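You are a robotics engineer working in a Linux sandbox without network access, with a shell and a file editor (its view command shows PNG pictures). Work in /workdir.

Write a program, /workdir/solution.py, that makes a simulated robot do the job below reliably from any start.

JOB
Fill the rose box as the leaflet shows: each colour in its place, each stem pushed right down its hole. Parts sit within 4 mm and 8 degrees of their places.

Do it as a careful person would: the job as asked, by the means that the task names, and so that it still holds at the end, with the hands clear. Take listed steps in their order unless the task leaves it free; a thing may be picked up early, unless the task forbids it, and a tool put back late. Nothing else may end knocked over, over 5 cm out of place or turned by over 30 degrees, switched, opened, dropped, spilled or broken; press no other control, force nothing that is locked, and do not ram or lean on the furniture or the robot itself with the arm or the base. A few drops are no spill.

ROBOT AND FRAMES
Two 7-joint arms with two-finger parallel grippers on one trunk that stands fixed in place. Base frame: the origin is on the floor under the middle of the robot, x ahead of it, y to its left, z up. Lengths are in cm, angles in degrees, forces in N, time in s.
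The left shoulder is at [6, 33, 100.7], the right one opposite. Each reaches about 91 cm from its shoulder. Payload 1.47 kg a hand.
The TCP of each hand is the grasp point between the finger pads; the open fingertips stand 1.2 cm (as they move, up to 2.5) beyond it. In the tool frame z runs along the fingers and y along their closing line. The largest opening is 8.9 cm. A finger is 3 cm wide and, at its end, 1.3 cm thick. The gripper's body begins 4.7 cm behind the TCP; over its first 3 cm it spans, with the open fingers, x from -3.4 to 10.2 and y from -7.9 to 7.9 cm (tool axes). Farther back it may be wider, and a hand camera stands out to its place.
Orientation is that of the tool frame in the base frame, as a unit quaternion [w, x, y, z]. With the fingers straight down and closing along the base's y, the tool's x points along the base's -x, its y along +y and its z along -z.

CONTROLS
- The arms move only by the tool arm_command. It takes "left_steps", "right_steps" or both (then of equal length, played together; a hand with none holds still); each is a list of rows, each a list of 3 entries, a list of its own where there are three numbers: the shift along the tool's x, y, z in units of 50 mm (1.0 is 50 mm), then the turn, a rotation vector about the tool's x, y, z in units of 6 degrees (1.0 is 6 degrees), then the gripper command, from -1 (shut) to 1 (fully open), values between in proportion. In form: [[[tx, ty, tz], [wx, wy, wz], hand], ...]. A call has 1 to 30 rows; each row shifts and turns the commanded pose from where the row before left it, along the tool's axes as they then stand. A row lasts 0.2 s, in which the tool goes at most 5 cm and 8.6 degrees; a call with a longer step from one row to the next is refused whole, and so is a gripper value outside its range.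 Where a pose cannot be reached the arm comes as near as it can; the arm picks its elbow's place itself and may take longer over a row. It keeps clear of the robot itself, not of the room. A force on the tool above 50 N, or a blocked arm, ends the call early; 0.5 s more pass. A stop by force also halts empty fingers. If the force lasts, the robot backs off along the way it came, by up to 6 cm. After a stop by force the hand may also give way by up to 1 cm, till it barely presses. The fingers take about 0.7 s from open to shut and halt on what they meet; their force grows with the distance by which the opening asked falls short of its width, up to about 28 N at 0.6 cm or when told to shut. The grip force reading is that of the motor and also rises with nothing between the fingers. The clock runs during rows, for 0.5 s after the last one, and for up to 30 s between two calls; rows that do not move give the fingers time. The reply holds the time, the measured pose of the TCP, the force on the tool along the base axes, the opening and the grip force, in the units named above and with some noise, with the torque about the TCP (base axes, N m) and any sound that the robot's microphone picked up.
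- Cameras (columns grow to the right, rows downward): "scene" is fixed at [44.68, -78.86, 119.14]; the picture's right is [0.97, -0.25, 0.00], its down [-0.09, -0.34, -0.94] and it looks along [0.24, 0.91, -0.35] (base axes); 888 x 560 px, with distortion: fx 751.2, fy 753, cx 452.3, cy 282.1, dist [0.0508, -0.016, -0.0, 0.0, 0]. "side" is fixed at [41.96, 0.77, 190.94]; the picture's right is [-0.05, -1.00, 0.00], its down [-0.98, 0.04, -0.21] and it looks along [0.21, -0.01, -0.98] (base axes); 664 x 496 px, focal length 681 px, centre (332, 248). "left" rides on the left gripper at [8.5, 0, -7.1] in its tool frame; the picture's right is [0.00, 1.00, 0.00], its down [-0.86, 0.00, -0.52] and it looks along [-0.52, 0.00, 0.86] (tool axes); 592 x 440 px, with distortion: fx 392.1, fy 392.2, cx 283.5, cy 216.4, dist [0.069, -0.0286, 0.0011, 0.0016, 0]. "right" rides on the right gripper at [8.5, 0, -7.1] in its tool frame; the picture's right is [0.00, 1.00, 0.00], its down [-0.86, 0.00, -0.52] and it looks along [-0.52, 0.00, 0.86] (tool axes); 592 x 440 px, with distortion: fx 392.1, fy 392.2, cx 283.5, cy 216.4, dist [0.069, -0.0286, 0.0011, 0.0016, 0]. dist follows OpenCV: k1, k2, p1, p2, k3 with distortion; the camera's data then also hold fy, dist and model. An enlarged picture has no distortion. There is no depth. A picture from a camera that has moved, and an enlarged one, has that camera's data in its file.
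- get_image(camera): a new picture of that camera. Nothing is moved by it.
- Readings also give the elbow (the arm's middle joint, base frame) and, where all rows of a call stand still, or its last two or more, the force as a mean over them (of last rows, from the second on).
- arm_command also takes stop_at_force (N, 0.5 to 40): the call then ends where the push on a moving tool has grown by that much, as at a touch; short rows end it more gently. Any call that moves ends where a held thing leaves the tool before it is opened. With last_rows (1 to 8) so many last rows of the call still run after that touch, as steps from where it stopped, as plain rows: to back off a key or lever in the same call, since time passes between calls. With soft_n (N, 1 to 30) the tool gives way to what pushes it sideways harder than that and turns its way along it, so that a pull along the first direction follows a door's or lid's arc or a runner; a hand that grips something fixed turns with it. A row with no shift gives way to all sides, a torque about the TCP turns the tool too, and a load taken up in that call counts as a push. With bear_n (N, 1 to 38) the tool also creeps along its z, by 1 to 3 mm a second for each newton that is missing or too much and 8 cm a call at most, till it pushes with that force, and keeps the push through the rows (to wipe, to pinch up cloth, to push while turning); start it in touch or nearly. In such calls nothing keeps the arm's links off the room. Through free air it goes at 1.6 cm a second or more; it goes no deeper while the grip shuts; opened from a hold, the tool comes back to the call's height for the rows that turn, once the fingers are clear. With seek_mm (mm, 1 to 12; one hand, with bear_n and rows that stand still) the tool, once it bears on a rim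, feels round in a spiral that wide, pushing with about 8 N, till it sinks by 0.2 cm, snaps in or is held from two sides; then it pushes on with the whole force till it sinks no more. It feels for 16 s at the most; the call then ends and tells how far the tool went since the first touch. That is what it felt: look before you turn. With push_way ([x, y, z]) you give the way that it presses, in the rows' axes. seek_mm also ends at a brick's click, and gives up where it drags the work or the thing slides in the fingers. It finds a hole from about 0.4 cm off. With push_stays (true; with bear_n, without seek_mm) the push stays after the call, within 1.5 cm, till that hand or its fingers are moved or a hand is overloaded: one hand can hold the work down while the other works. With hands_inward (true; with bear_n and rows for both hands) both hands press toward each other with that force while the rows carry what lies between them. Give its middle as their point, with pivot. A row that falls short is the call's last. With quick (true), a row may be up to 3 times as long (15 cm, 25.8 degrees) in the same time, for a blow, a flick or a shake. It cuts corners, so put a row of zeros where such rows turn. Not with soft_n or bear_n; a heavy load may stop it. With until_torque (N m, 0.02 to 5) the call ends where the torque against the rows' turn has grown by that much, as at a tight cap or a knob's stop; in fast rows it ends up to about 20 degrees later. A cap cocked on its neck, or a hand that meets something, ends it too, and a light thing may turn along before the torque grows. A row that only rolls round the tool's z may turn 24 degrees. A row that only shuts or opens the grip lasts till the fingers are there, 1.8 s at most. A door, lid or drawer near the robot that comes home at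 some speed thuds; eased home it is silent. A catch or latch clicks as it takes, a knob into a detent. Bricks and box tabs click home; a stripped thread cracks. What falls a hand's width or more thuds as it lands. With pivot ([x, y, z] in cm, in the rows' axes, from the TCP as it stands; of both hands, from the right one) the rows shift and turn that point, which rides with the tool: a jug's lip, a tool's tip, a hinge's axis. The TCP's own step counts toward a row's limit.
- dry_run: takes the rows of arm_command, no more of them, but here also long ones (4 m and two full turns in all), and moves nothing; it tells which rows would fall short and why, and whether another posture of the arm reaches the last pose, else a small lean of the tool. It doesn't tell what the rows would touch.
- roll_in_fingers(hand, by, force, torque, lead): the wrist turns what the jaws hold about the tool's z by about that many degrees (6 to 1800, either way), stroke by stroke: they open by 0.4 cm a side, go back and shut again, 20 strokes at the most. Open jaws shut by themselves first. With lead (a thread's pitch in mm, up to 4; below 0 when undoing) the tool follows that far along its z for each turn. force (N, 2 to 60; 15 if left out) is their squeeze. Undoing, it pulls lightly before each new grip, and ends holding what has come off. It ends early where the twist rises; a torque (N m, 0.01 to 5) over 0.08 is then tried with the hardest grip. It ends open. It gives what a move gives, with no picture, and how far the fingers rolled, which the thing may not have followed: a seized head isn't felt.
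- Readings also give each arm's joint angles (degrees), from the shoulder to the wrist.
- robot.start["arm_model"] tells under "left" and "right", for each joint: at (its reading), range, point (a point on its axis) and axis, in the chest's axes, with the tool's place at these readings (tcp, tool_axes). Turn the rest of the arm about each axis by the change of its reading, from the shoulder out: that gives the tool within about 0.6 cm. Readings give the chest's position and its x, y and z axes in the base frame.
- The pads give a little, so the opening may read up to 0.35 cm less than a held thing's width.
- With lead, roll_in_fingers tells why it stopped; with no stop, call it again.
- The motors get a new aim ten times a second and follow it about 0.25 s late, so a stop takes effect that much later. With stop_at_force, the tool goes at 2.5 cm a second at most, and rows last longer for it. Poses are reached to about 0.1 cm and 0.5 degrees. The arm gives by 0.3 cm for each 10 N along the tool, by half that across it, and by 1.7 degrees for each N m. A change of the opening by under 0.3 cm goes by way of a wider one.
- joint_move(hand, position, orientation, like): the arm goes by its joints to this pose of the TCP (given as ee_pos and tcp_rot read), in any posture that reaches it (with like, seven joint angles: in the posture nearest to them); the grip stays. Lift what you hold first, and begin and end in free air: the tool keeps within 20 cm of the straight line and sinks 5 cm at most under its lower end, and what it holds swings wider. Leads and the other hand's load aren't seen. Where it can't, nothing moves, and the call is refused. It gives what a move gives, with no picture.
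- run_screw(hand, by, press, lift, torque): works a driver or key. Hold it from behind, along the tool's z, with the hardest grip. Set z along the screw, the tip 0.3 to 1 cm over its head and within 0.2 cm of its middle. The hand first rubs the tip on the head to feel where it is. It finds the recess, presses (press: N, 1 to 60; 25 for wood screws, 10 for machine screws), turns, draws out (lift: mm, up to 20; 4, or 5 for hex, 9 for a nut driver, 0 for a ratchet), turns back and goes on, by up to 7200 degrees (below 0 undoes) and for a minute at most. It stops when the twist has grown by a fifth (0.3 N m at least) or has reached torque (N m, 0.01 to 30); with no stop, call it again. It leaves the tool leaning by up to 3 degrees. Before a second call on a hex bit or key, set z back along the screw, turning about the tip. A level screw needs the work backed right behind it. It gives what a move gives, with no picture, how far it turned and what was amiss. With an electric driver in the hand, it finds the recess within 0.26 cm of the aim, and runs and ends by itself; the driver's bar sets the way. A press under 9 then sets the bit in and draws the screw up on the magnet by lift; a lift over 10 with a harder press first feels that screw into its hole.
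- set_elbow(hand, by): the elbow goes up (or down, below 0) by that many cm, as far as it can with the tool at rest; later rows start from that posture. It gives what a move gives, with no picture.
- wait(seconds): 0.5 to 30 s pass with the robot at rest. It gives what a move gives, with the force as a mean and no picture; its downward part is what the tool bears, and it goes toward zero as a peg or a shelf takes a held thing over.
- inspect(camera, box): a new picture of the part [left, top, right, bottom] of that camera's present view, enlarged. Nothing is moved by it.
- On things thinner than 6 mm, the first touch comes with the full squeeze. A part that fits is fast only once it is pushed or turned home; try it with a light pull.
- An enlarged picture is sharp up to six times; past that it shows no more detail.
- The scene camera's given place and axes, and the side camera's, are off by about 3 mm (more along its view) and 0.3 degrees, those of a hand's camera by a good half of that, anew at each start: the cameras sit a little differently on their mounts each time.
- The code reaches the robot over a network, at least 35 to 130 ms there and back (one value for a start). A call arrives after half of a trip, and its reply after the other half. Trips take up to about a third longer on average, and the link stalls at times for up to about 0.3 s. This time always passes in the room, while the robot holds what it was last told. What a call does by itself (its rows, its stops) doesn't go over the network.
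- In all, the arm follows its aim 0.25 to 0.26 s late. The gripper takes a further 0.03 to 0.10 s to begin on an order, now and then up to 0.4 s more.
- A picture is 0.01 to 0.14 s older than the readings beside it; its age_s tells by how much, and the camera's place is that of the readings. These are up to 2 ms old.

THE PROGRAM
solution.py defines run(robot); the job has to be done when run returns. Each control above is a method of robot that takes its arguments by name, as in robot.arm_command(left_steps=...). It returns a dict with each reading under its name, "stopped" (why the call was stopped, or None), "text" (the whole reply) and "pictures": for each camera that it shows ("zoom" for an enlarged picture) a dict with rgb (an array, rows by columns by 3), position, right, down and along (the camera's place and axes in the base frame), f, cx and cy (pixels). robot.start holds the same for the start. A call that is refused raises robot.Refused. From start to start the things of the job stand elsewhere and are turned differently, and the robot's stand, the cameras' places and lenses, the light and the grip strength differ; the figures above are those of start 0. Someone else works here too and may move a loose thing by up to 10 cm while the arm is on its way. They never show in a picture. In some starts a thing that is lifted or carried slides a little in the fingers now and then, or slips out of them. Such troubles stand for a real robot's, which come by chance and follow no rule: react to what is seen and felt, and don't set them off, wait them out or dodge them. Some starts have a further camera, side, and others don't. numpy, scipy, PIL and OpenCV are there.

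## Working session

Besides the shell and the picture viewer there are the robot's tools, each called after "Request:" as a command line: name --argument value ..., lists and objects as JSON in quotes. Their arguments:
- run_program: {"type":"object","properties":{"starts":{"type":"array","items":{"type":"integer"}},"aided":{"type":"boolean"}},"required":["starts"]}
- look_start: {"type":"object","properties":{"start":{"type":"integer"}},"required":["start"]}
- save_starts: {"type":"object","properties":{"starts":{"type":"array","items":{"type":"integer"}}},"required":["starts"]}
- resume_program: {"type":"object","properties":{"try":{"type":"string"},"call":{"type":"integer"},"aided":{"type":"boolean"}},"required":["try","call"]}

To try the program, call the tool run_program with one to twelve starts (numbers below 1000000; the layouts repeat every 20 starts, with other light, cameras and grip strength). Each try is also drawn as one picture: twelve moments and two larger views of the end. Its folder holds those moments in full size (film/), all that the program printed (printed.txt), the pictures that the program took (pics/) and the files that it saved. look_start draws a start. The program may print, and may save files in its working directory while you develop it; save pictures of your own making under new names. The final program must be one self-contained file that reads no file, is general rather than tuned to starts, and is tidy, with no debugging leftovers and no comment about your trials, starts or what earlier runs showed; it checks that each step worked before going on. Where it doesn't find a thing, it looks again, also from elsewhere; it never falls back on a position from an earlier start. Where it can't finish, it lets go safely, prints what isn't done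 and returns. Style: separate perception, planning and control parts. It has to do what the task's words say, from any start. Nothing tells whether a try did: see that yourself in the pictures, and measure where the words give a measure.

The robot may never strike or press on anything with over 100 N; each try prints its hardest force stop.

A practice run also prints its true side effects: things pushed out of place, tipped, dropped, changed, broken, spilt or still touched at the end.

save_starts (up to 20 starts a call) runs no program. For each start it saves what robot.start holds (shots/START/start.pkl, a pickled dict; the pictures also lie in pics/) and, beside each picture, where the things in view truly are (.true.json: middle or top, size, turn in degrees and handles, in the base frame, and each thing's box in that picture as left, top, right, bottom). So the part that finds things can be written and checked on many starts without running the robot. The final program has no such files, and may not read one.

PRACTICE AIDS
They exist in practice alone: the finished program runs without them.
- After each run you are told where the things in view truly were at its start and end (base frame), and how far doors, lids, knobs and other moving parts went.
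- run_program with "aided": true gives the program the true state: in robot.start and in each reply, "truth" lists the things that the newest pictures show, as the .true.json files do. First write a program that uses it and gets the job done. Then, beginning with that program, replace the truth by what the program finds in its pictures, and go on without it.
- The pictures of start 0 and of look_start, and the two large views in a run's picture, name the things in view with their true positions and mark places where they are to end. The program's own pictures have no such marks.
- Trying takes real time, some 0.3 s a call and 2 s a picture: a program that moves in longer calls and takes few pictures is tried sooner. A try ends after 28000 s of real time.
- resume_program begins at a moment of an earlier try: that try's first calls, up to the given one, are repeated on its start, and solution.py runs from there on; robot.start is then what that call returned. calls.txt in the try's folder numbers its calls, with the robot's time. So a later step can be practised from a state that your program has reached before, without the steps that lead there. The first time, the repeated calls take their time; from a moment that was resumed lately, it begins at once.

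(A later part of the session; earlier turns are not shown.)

View /workdir/pics/scene0.jpg

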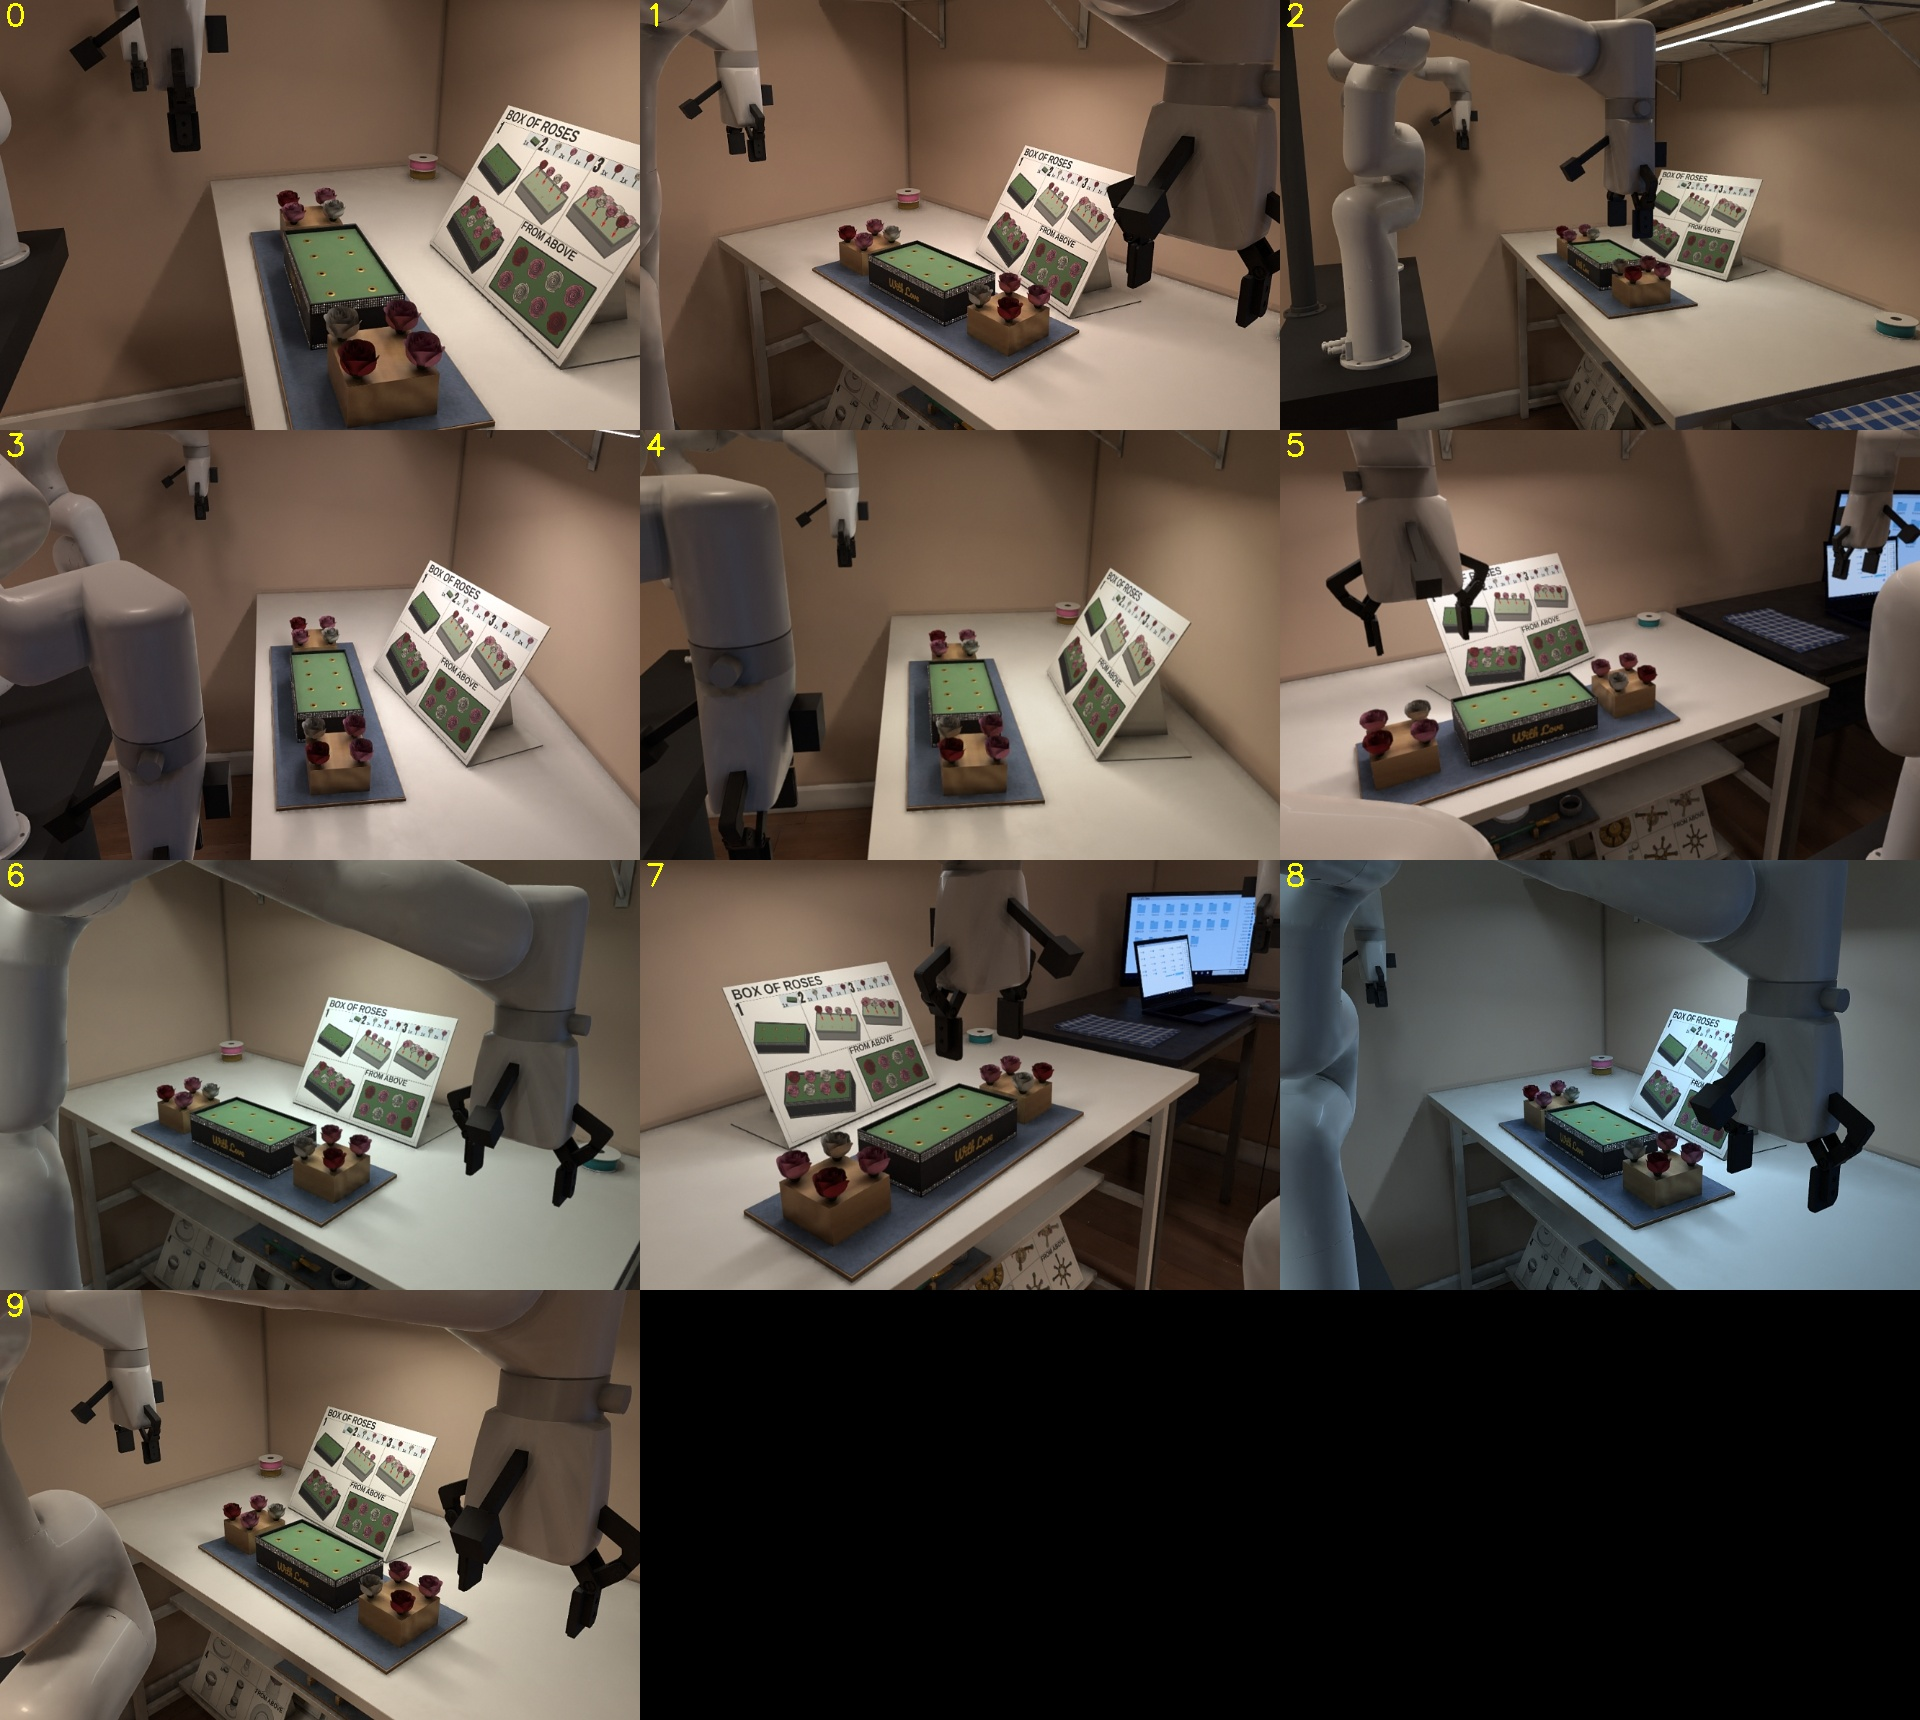

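View /workdir/pics/scene1.jpg

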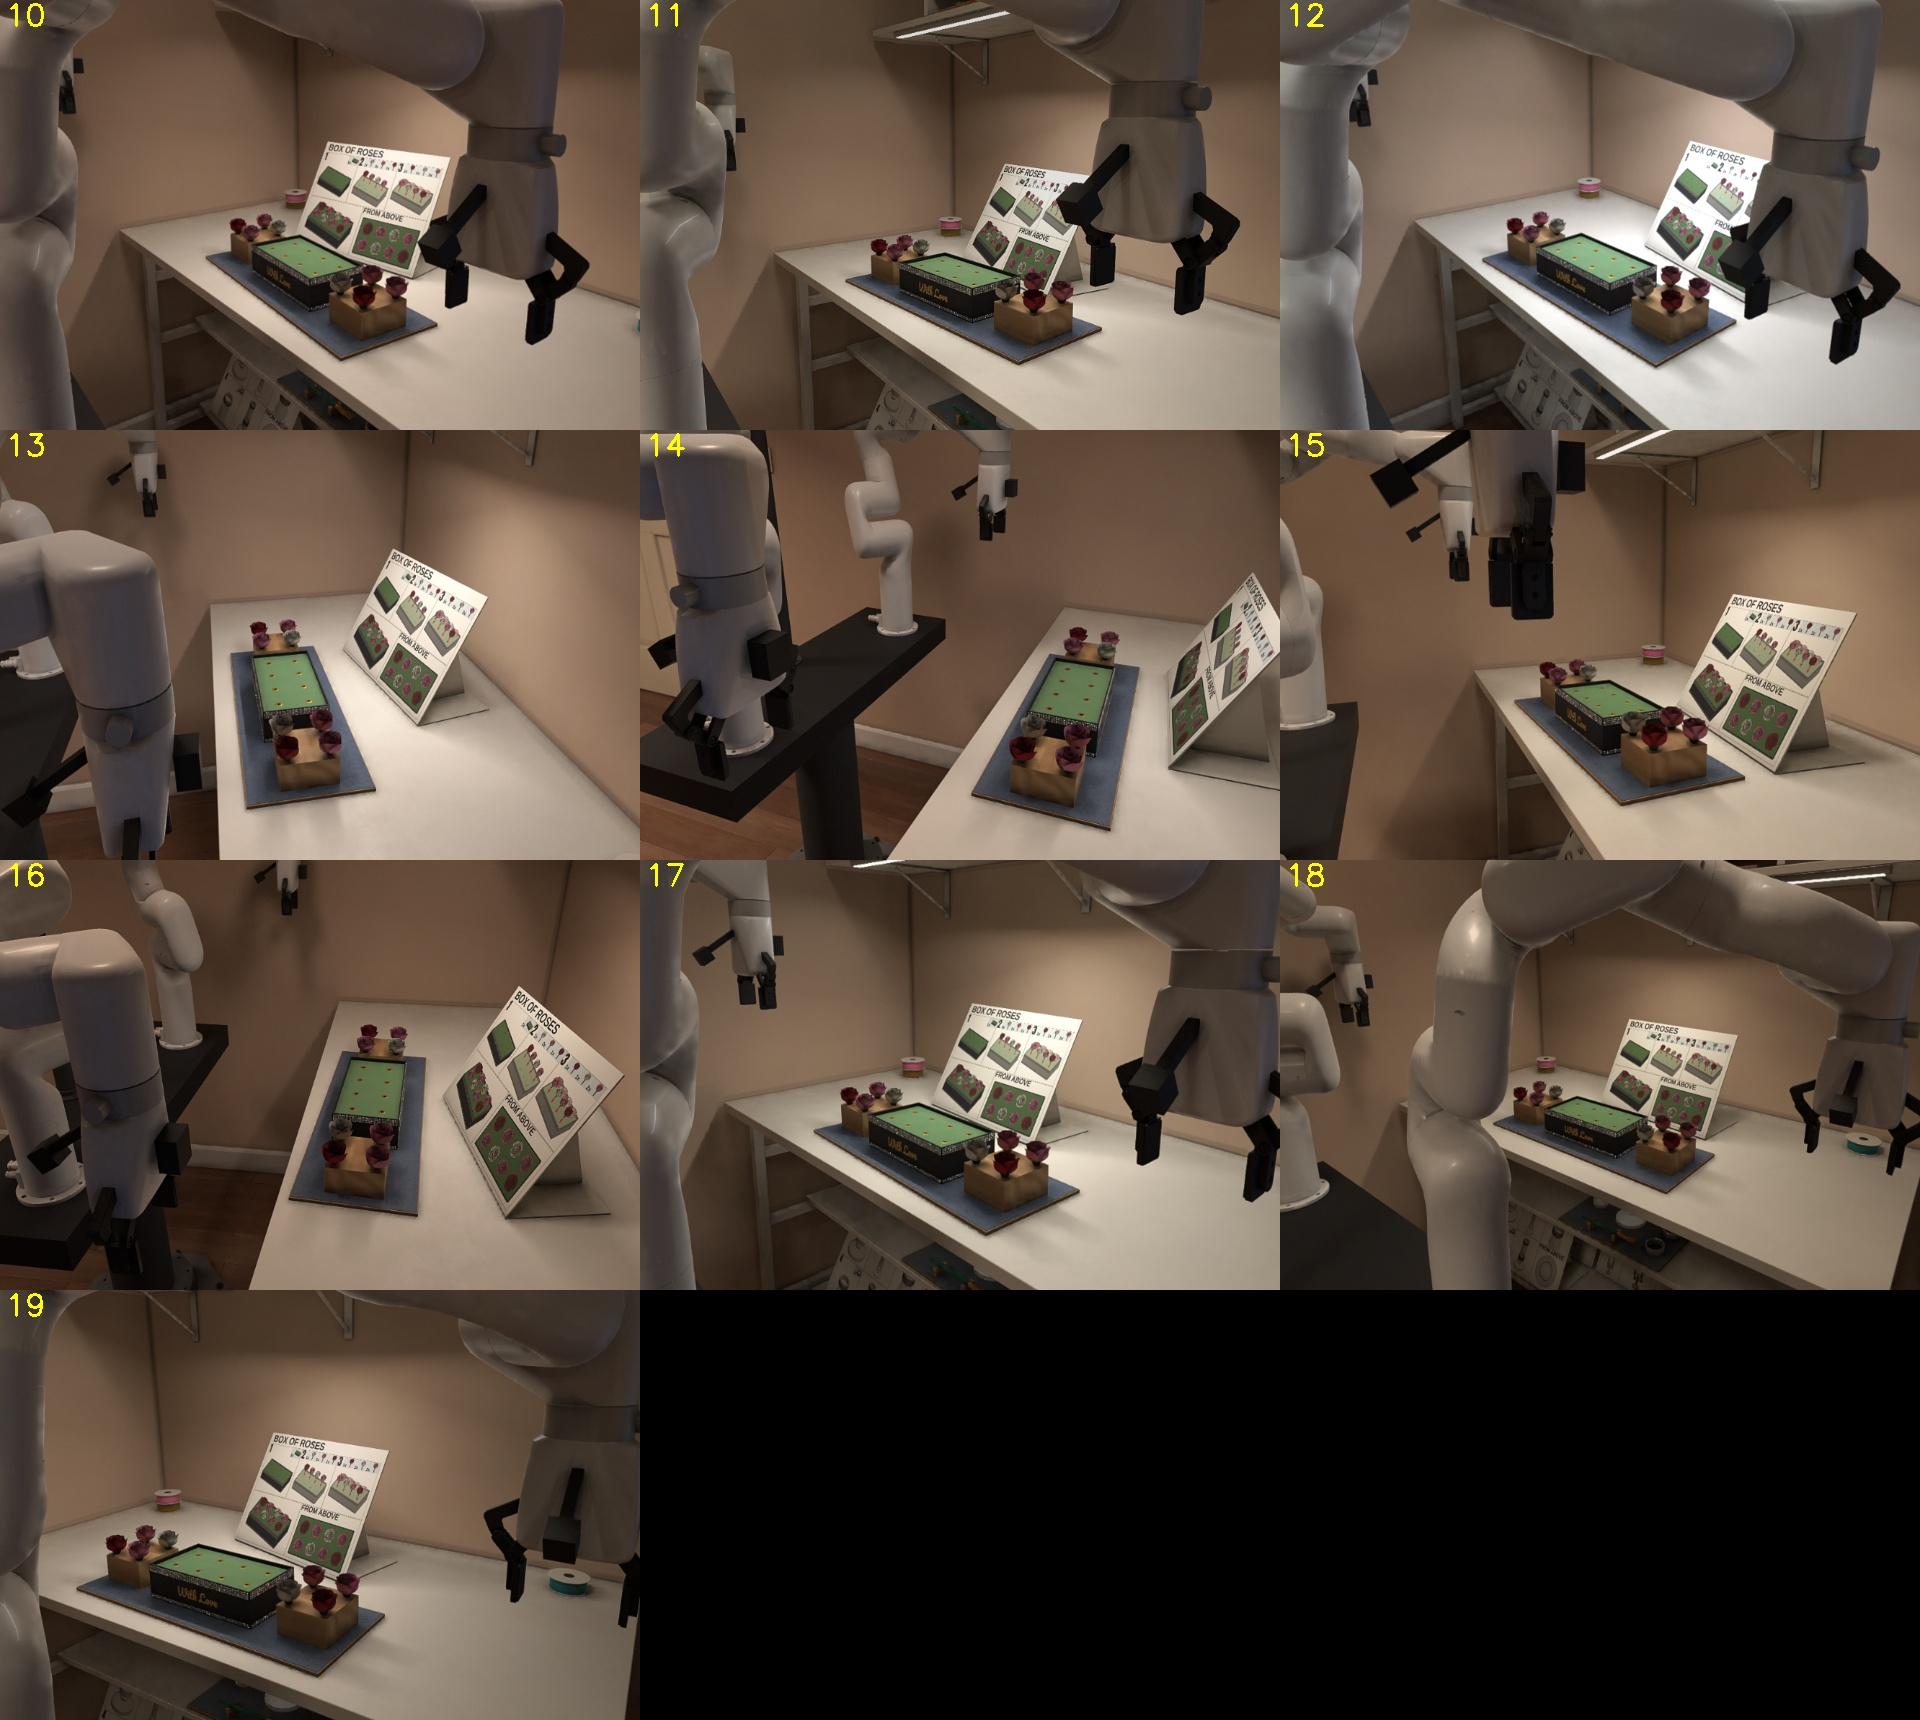

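View /workdir/pics/side0.jpg

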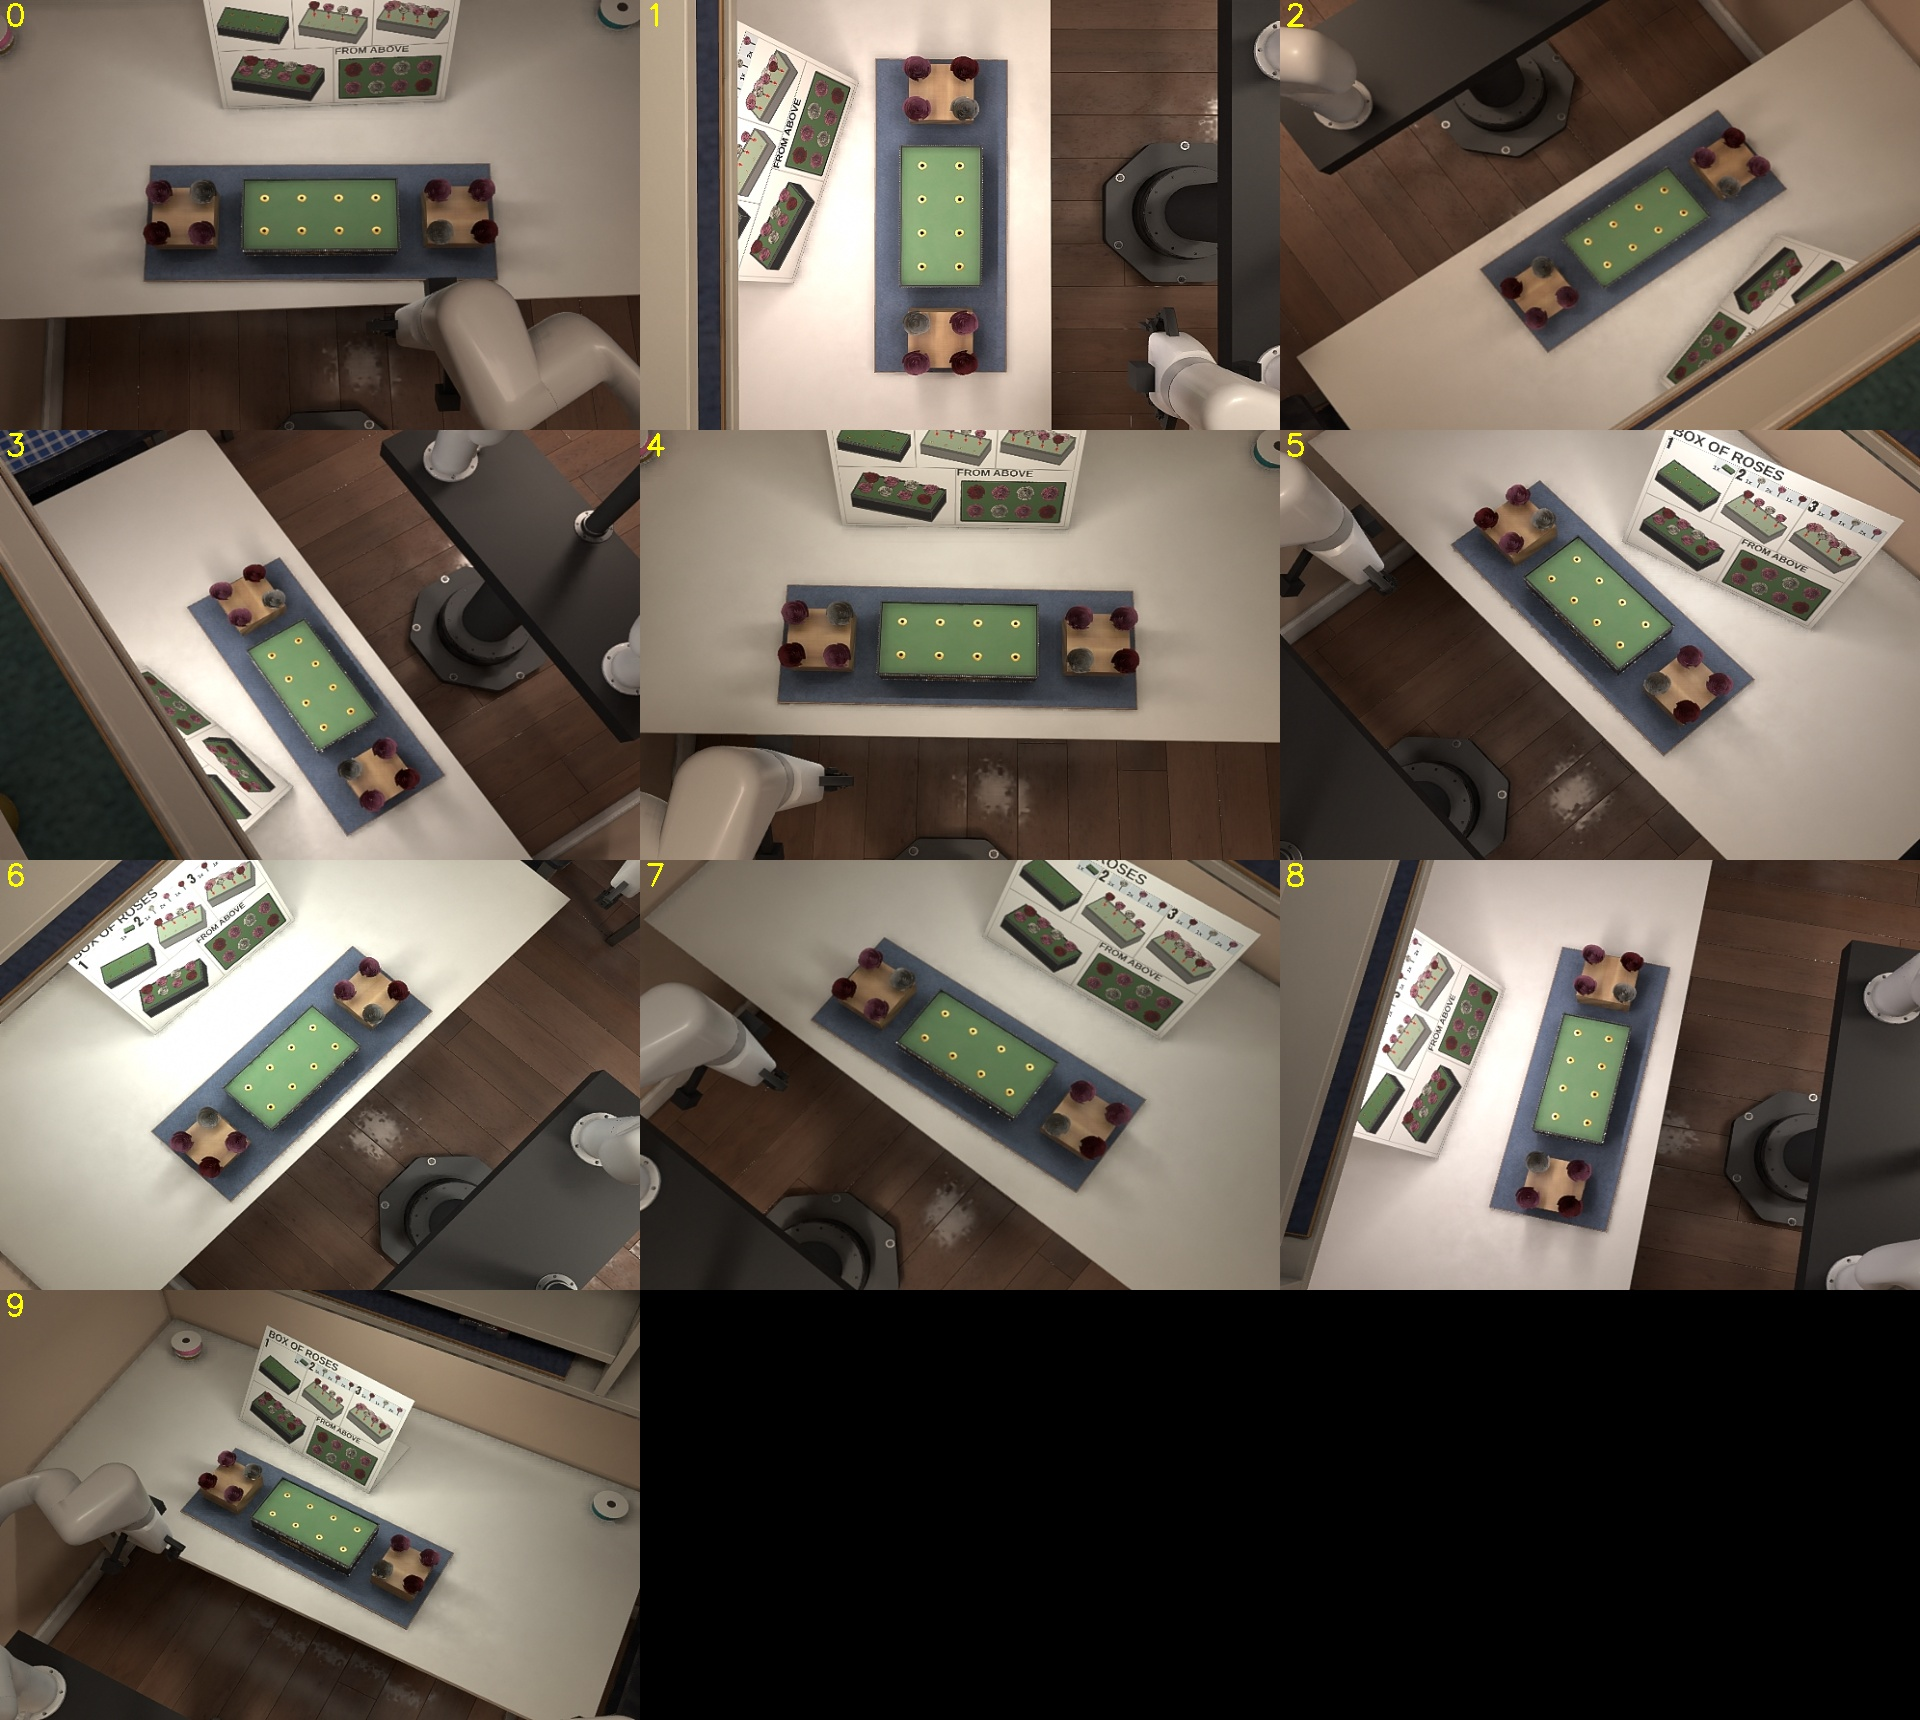

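```bash
cd /workdir; cat > lib.py <<'E'
import numpy as np, cv2, json, pickle
from scipy.spatial.transform import Rotation as Rot
DOWN=np.array([[-1.,0,0],[0,1,0],[0,0,-1]])
def qmat(q): return Rot.from_quat([q[1],q[2],q[3],q[0]]).as_matrix()
def ori(yaw=0,pitch=0,roll=0):
    # pitch>0: fingers point forward
    return Rot.from_euler('z',yaw,degrees=True).as_matrix()@Rot.from_euler('y',-pitch,degrees=True).as_matrix()@Rot.from_euler('x',roll,degrees=True).as_matrix()@DOWN
class Bot:
    def __init__(s,robot):
        s.r=robot; s.last=robot.start; s.grip={'left':1.,'right':1.}
    def pose(s,h): return np.array(s.last[h+'_ee_pos']),qmat(s.last[h+'_tcp_rot'])
    def rows(s,h,p,R,step=4.5,turn=8,grip=None,p0=None,R0=None):
        if p0 is None: p0,R0=s.pose(h)
        p=np.array(p,float)
        if R is None: R=R0
        if grip is not None: s.grip[h]=grip
        rv=Rot.from_matrix(R0.T@R).as_rotvec()
        n=int(max(1,np.ceil(np.linalg.norm(p-p0)/step),np.ceil(np.degrees(np.linalg.norm(rv))/turn)))
        out=[]
        for i in range(n):
            Ri=R0@Rot.from_rotvec(rv*i/n).as_matrix()
            out.append([(Ri.T@(p-p0)/n/5).tolist(),(np.degrees(rv)/n/6).tolist(),s.grip[h]])
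        return out
    def go(s,h,p,R=None,step=4.5,grip=None,hold=0,**kw):
        rows=s.rows(h,p,R,step,grip=grip)+[[[0,0,0],[0,0,0],s.grip[h]]]*hold
        for i in range(0,len(rows),30):
            s.last=s.r.arm_command(**{h+'_steps':rows[i:i+30]},**kw)
            if s.last['stopped']: break
        s.show(h)
        return s.last
    def setgrip(s,h,cm):
        s.grip[h]=float(np.clip(cm/8.9*2-1,-1,1))
        s.last=s.r.arm_command(**{h+'_steps':[[[0,0,0],[0,0,0],s.grip[h]]]})
        s.show(h)
    def show(s,h):
        l=s.last
        print(h,'t',l['clock'],l[h+'_ee_pos'],l[h+'_tcp_rot'],'F',l[h+'_ft_force'],'M',l[h+'_moment'],'op',l[h+'_opening'],l[h+'_finger_force'],'stop',l['stopped'],list(l['pictures']))
    def pic(s,c):
        s.last=s.r.get_image(camera=c); return s.last['pictures'][c]
E
cat > explore1.py <<'E'
def run(robot):
    b=Bot(robot)
    print(robot.start['truth'])
    b.go('right',[56,-10,104],ori(0,0))
    print(b.last['text'])
    b.pic('right')
    b.go('right',[66,0,100],ori(0,25))
    b.pic('right')
    r=robot.inspect(camera='right',box=[100,100,500,400])
    print(r['text'], {k:(v if k!='rgb' else v.shape) for k,v in r['pictures']['zoom'].items()})
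    b.go('right',[66,0,94],ori(0,0))
    b.pic('right')
    b.go('right',[66,-24,94],ori(0,0))
    b.pic('right')
    b.go('right',[61.5,-27.5,89],ori(0,0))
    b.pic('right')
    r=robot.inspect(camera='scene',box=[430,380,630,520])
    r=robot.inspect(camera='scene',box=[590,130,888,480])
    r=robot.inspect(camera='side',box=[240,190,420,300])
    b.go('right',[56,-27.5,100],ori(0,0))
E
cat lib.py explore1.py > solution.py
```

```text
(no output)
```

Request:
run_program --starts '[0]' --aided true

```text
start 0: the program crashed; ended at 2 s after 2 calls; force stops 0; side effects: none; picture: runs/002_start0/film.png
truly, at the start (base frame, cm): rose box middle [66.6, -0.2, 78.3], turned -92.0 degrees; red rose middle [61.5, -27.5, 79.7], turned -92.0 degrees; pink rose middle [63.3, 19.9, 79.7], turned -92.0 degrees; white rose middle [71.3, 19.6, 79.7], turned -92.0 degrees; pink rose middle [69.8, -20.3, 79.7], turned -92.0 degrees; pink rose middle [71.6, 27.1, 79.7], turned -92.0 degrees; white rose middle [61.8, -20.0, 79.7], turned -92.0 degrees; pink rose middle [69.5, -27.8, 79.7], turned -92.0 degrees; red rose middle [63.6, 27.4, 79.7], turned -92.0 degrees; flower stand middle [65.7, -23.9, 77.5], turned -92.0 degrees; rose box project board middle [66.6, -0.2, 74.4], turned -92.0 degrees
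truly, at the end (base frame, cm): rose box middle [66.6, -0.2, 78.3], turned -92.0 degrees; red rose middle [61.5, -27.5, 79.7], turned -92.0 degrees; pink rose middle [63.3, 19.9, 79.7], turned -92.0 degrees; white rose middle [71.3, 19.6, 79.7], turned -92.0 degrees; pink rose middle [69.8, -20.3, 79.7], turned -92.0 degrees; pink rose middle [71.6, 27.1, 79.7], turned -92.0 degrees; white rose middle [61.8, -20.0, 79.7], turned -92.0 degrees; pink rose middle [69.5, -27.8, 79.7], turned -92.0 degrees; red rose middle [63.6, 27.4, 79.7], turned -92.0 degrees; flower stand middle [65.7, -23.9, 77.5], turned -92.0 degrees; rose box project board middle [66.6, -0.2, 74.4], turned -92.0 degrees; flower stand middle [67.5, 23.5, 77.5], turned -92.0 degrees
2]}, {'name': 'pink rose', 'centre': [71.6, 27.1, 79.7], 'size': [4.5, 4.5, 9.0], 'yaw': -92.0, 'tilt': 0, 'foot_top_z': [75.2, 84.2]}, {'name': 'white rose', 'centre': [61.8, -20.0, 79.7], 'size': [4.5, 4.5, 9.0], 'yaw': -92.0, 'tilt': 0, 'foot_top_z': [75.2, 84.2]}, {'name': 'pink rose', 'centre': [69.5, -27.8, 79.7], 'size': [4.5, 4.5, 9.0], 'yaw': -92.0, 'tilt': 0, 'foot_top_z': [75.2, 84.2]}, {'name': 'red rose', 'centre': [63.6, 27.4, 79.7], 'size': [4.5, 4.5, 9.0], 'yaw': -92.0, 'tilt': 0, 'foot_top_z': [75.2, 84.2]}, {'name': 'flower stand', 'centre': [65.7, -23.9, 77.5], 'size': [10.7, 11.2, 5.4], 'yaw': -92.0, 'tilt': 0, 'foot_top_z': [74.8, 80.2]}, {'name': 'rose box project board', 'centre': [66.6, -0.2, 74.4], 'size': [63.0, 24.0, 0.8], 'yaw': -92.0, 'tilt': 0, 'foot_top_z': [74.0, 74.8]}]
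right t 1.9 [55.91, -9.87, 104.17] [0.0, 0.0, 1.0, 0.0] F [0.1, 0.1, 1.6] M [-0.01, -0.04, 0.02] op 8.9 0.1 stop None []
clock: 1.9
left_ee_pos: [34.86, 60.8, 101.58]
left_tcp_rot: [0.0, 0.0, 1.0, 0.0]
left_ft_force: [-0.3, 0.8, 0.4]
left_moment: [-0.01, -0.01, 0.02]
left_opening: 8.87
left_finger_force: 0.1
left_joint angles: [-34.8, -15.0, -8.2, 124.3, -2.2, 70.6, 138.0]
left_elbow: [3.65, 32.34, 130.11]
right_ee_pos: [55.91, -9.87, 104.17]
right_tcp_rot: [0.0, 0.0, 1.0, 0.0]
right_ft_force: [0.1, 0.1, 1.6]
right_moment: [-0.01, -0.04, 0.02]
right_opening: 8.9
right_finger_force: 0.1
right_joint angles: [50.0, 16.0, -30.0, 86.7, 8.1, 79.4, -160.5]
right_elbow: [15.68, -25.38, 127.76]
right joints allow a turn about the tool's z of: [360.0, -10.0]
chest position: [0.02, 0.0, 100.71]
chest axes: [[1.0, 0.0, 0.0], [0.0, 1.0, 0.0], [0.0, 0.0, 1.0]]
Traceback (most recent call last):
  File "solution.py", line 46, in run
    b.go('right',[66,0,100],ori(0,25))
    ~~~~^^^^^^^^^^^^^^^^^^^^^^^^^^^^^^
  File "solution.py", line 25, in go
    rows=s.rows(h,p,R,step,grip=grip)+[[[0,0,0],[0,0,0],s.grip[h]]]*hold
         ~~~~~~^^^^^^^^^^^^^^^^^^^^^^
  File "solution.py", line 13, in rows
    if p0 is None: p0,R0=s.pose(h)
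                         ~~~~~~^^^
  File "solution.py", line 11, in pose
    def pose(s,h): return np.array(s.last[h+'_ee_pos']),qmat(s.last[h+'_tcp_rot'])
                                   ~~~~~~^^^^^^^^^^^^^
KeyError: 'right_ee_pos'
```

```bash
cd /workdir; sed -i "s/s.last=s.r.get_image(camera=c); return s.last\['pictures'\]\[c\]/s.img=s.r.get_image(camera=c); return s.img['pictures'][c]/" lib.py
sed -i "s/def go(s,h,p,R=None,step=4.5,grip=None,hold=0/def go(s,h,p,R=None,step=4.5,grip=None,hold=2/" lib.py
sed -i "/truth/d; s/    print(b.last\['text'\])//" explore1.py; cat lib.py explore1.py > solution.py
```

```text
(no output)
```

Request:
run_program --starts '[0]' --aided true

```text
start 0: the program ran to its end; ended at 11 s after 15 calls; force stops 0; side effects: none; picture: runs/003_start0/film.png
truly, at the start (base frame, cm): rose box middle [66.6, -0.2, 78.3], turned -92.0 degrees; red rose middle [61.5, -27.5, 79.7], turned -92.0 degrees; pink rose middle [63.3, 19.9, 79.7], turned -92.0 degrees; white rose middle [71.3, 19.6, 79.7], turned -92.0 degrees; pink rose middle [69.8, -20.3, 79.7], turned -92.0 degrees; pink rose middle [71.6, 27.1, 79.7], turned -92.0 degrees; white rose middle [61.8, -20.0, 79.7], turned -92.0 degrees; pink rose middle [69.5, -27.8, 79.7], turned -92.0 degrees; red rose middle [63.6, 27.4, 79.7], turned -92.0 degrees; flower stand middle [65.7, -23.9, 77.5], turned -92.0 degrees; rose box project board middle [66.6, -0.2, 74.4], turned -92.0 degrees
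truly, at the end (base frame, cm): rose box middle [66.6, -0.2, 78.3], turned -92.0 degrees; red rose middle [61.5, -27.5, 79.7], turned -92.0 degrees; pink rose middle [63.3, 19.9, 79.7], turned -92.0 degrees; white rose middle [71.3, 19.6, 79.7], turned -92.0 degrees; pink rose middle [69.8, -20.3, 79.7], turned -92.0 degrees; pink rose middle [71.6, 27.1, 79.7], turned -92.0 degrees; white rose middle [61.8, -20.0, 79.7], turned -92.0 degrees; pink rose middle [69.5, -27.8, 79.7], turned -92.0 degrees; red rose middle [63.6, 27.4, 79.7], turned -92.0 degrees; flower stand middle [65.7, -23.9, 77.5], turned -92.0 degrees; rose box project board middle [66.6, -0.2, 74.4], turned -92.0 degrees
right t 1.6 [55.99, -9.94, 104.05] [0.0, 0.0, 1.0, 0.0] F [-0.3, -0.9, 0.3] M [0.02, 0.01, -0.04] op 8.9 0.1 stop None []
right t 3.4 [65.93, 0.01, 100.16] [0.217, 0.0, 0.976, 0.001] F [0.7, 0.0, 0.6] M [-0.01, 0.0, 0.02] op 8.9 0.0 stop None []
1.50 times; it has an f, cx and cy of its own {'position': array([ 5.5110e+01, -3.0000e-02,  1.0301e+02]), 'right': array([-0.002,  1.   ,  0.001]), 'down': array([5.565e-01, 3.000e-04, 8.309e-01]), 'along': array([ 0.8309,  0.0021, -0.5565]), 'f': 587.0, 'cx': 273.0, 'cy': 173.2, 'age_s': 0.048, 'rgb': (444, 592, 3)}
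right t 5.3 [66.01, -0.03, 93.78] [-0.002, 0.0, 1.0, -0.001] F [0.7, 0.2, -0.6] M [-0.01, -0.01, 0.0] op 8.9 0.0 stop None []
right t 7.5 [65.75, -23.94, 94.03] [0.003, 0.0, 1.0, 0.001] F [-0.4, 0.0, 0.0] M [-0.01, 0.0, 0.02] op 8.9 0.0 stop None []
right t 8.9 [61.52, -27.5, 88.86] [-0.003, -0.001, 1.0, -0.002] F [0.6, 0.5, 0.3] M [-0.01, 0.01, 0.0] op 8.9 0.1 stop None []
right t 10.8 [55.99, -27.75, 99.89] [0.002, 0.0, 1.0, 0.0] F [0.1, 0.0, -0.5] M [-0.02, -0.02, 0.01] op 8.9 0.1 stop None []
```

```bash
cd /workdir; ls -R runs/003_start0; cat runs/003_start0/calls.txt | cut -c1-200
cat > mont.py <<'E'
import sys, cv2, numpy as np
def mont(files,out,cols=3,h=None,label=True):
    ims=[cv2.imread(f) if isinstance(f,str) else f for f in files]
    if h: ims=[cv2.resize(i,(int(i.shape[1]*h/i.shape[0]),h),interpolation=cv2.INTER_AREA) for i in ims]
    H=max(i.shape[0] for i in ims); W=max(i.shape[1] for i in ims)
    rows=(len(ims)+cols-1)//cols
    M=np.zeros((H*rows,W*cols,3),np.uint8)
    for k,i in enumerate(ims):
        i=i.copy()
        if label and isinstance(files[k],str): cv2.putText(i,files[k].split('/')[-1][:-4],(3,14),0,.5,(0,255,255),1)
        M[k//cols*H:k//cols*H+i.shape[0],k%cols*W:k%cols*W+i.shape[1]]=i
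    cv2.imwrite(out,M)
if __name__=='__main__':
    mont(sys.argv[4:],sys.argv[1],int(sys.argv[2]),int(sys.argv[3]))
E
python3 mont.py pics/m.jpg 3 440 $(ls runs/003_start0/pics/*.png | grep -v 000_)
```

```text
runs/003_start0:
calls.txt
film
film.png
pics
printed.txt
solution.py

runs/003_start0/film:
00_0s.png
01_0s.png
02_5s.png
03_5s.png
04_5s.png
05_5s.png
06_11s.png
07_11s.png
08_11s.png
09_11s.png
10_11s.png
11_11s.png

runs/003_start0/pics:
000_left.json
000_left.png
000_right.json
000_right.png
000_scene.json
000_scene.png
000_side.json
000_side.png
002_right.json
002_right.png
004_right.json
004_right.png
005_zoom.json
005_zoom.png
008_right.json
008_right.png
010_right.json
010_right.png
012_right.json
012_right.png
013_zoom.json
013_zoom.png
014_zoom.json
014_zoom.png
015_zoom.json
015_zoom.png
1 1.6 s arm_command
2 1.7 s get_image
3 3.4 s arm_command
4 3.5 s get_image
5 3.5 s inspect
6 5.3 s arm_command
7 5.3 s get_image
8 7.5 s arm_command
9 7.6 s get_image
10 8.9 s arm_command
11 9.0 s get_image
12 9.1 s inspect
13 9.1 s inspect
14 9.2 s inspect
15 10.8 s arm_command
```

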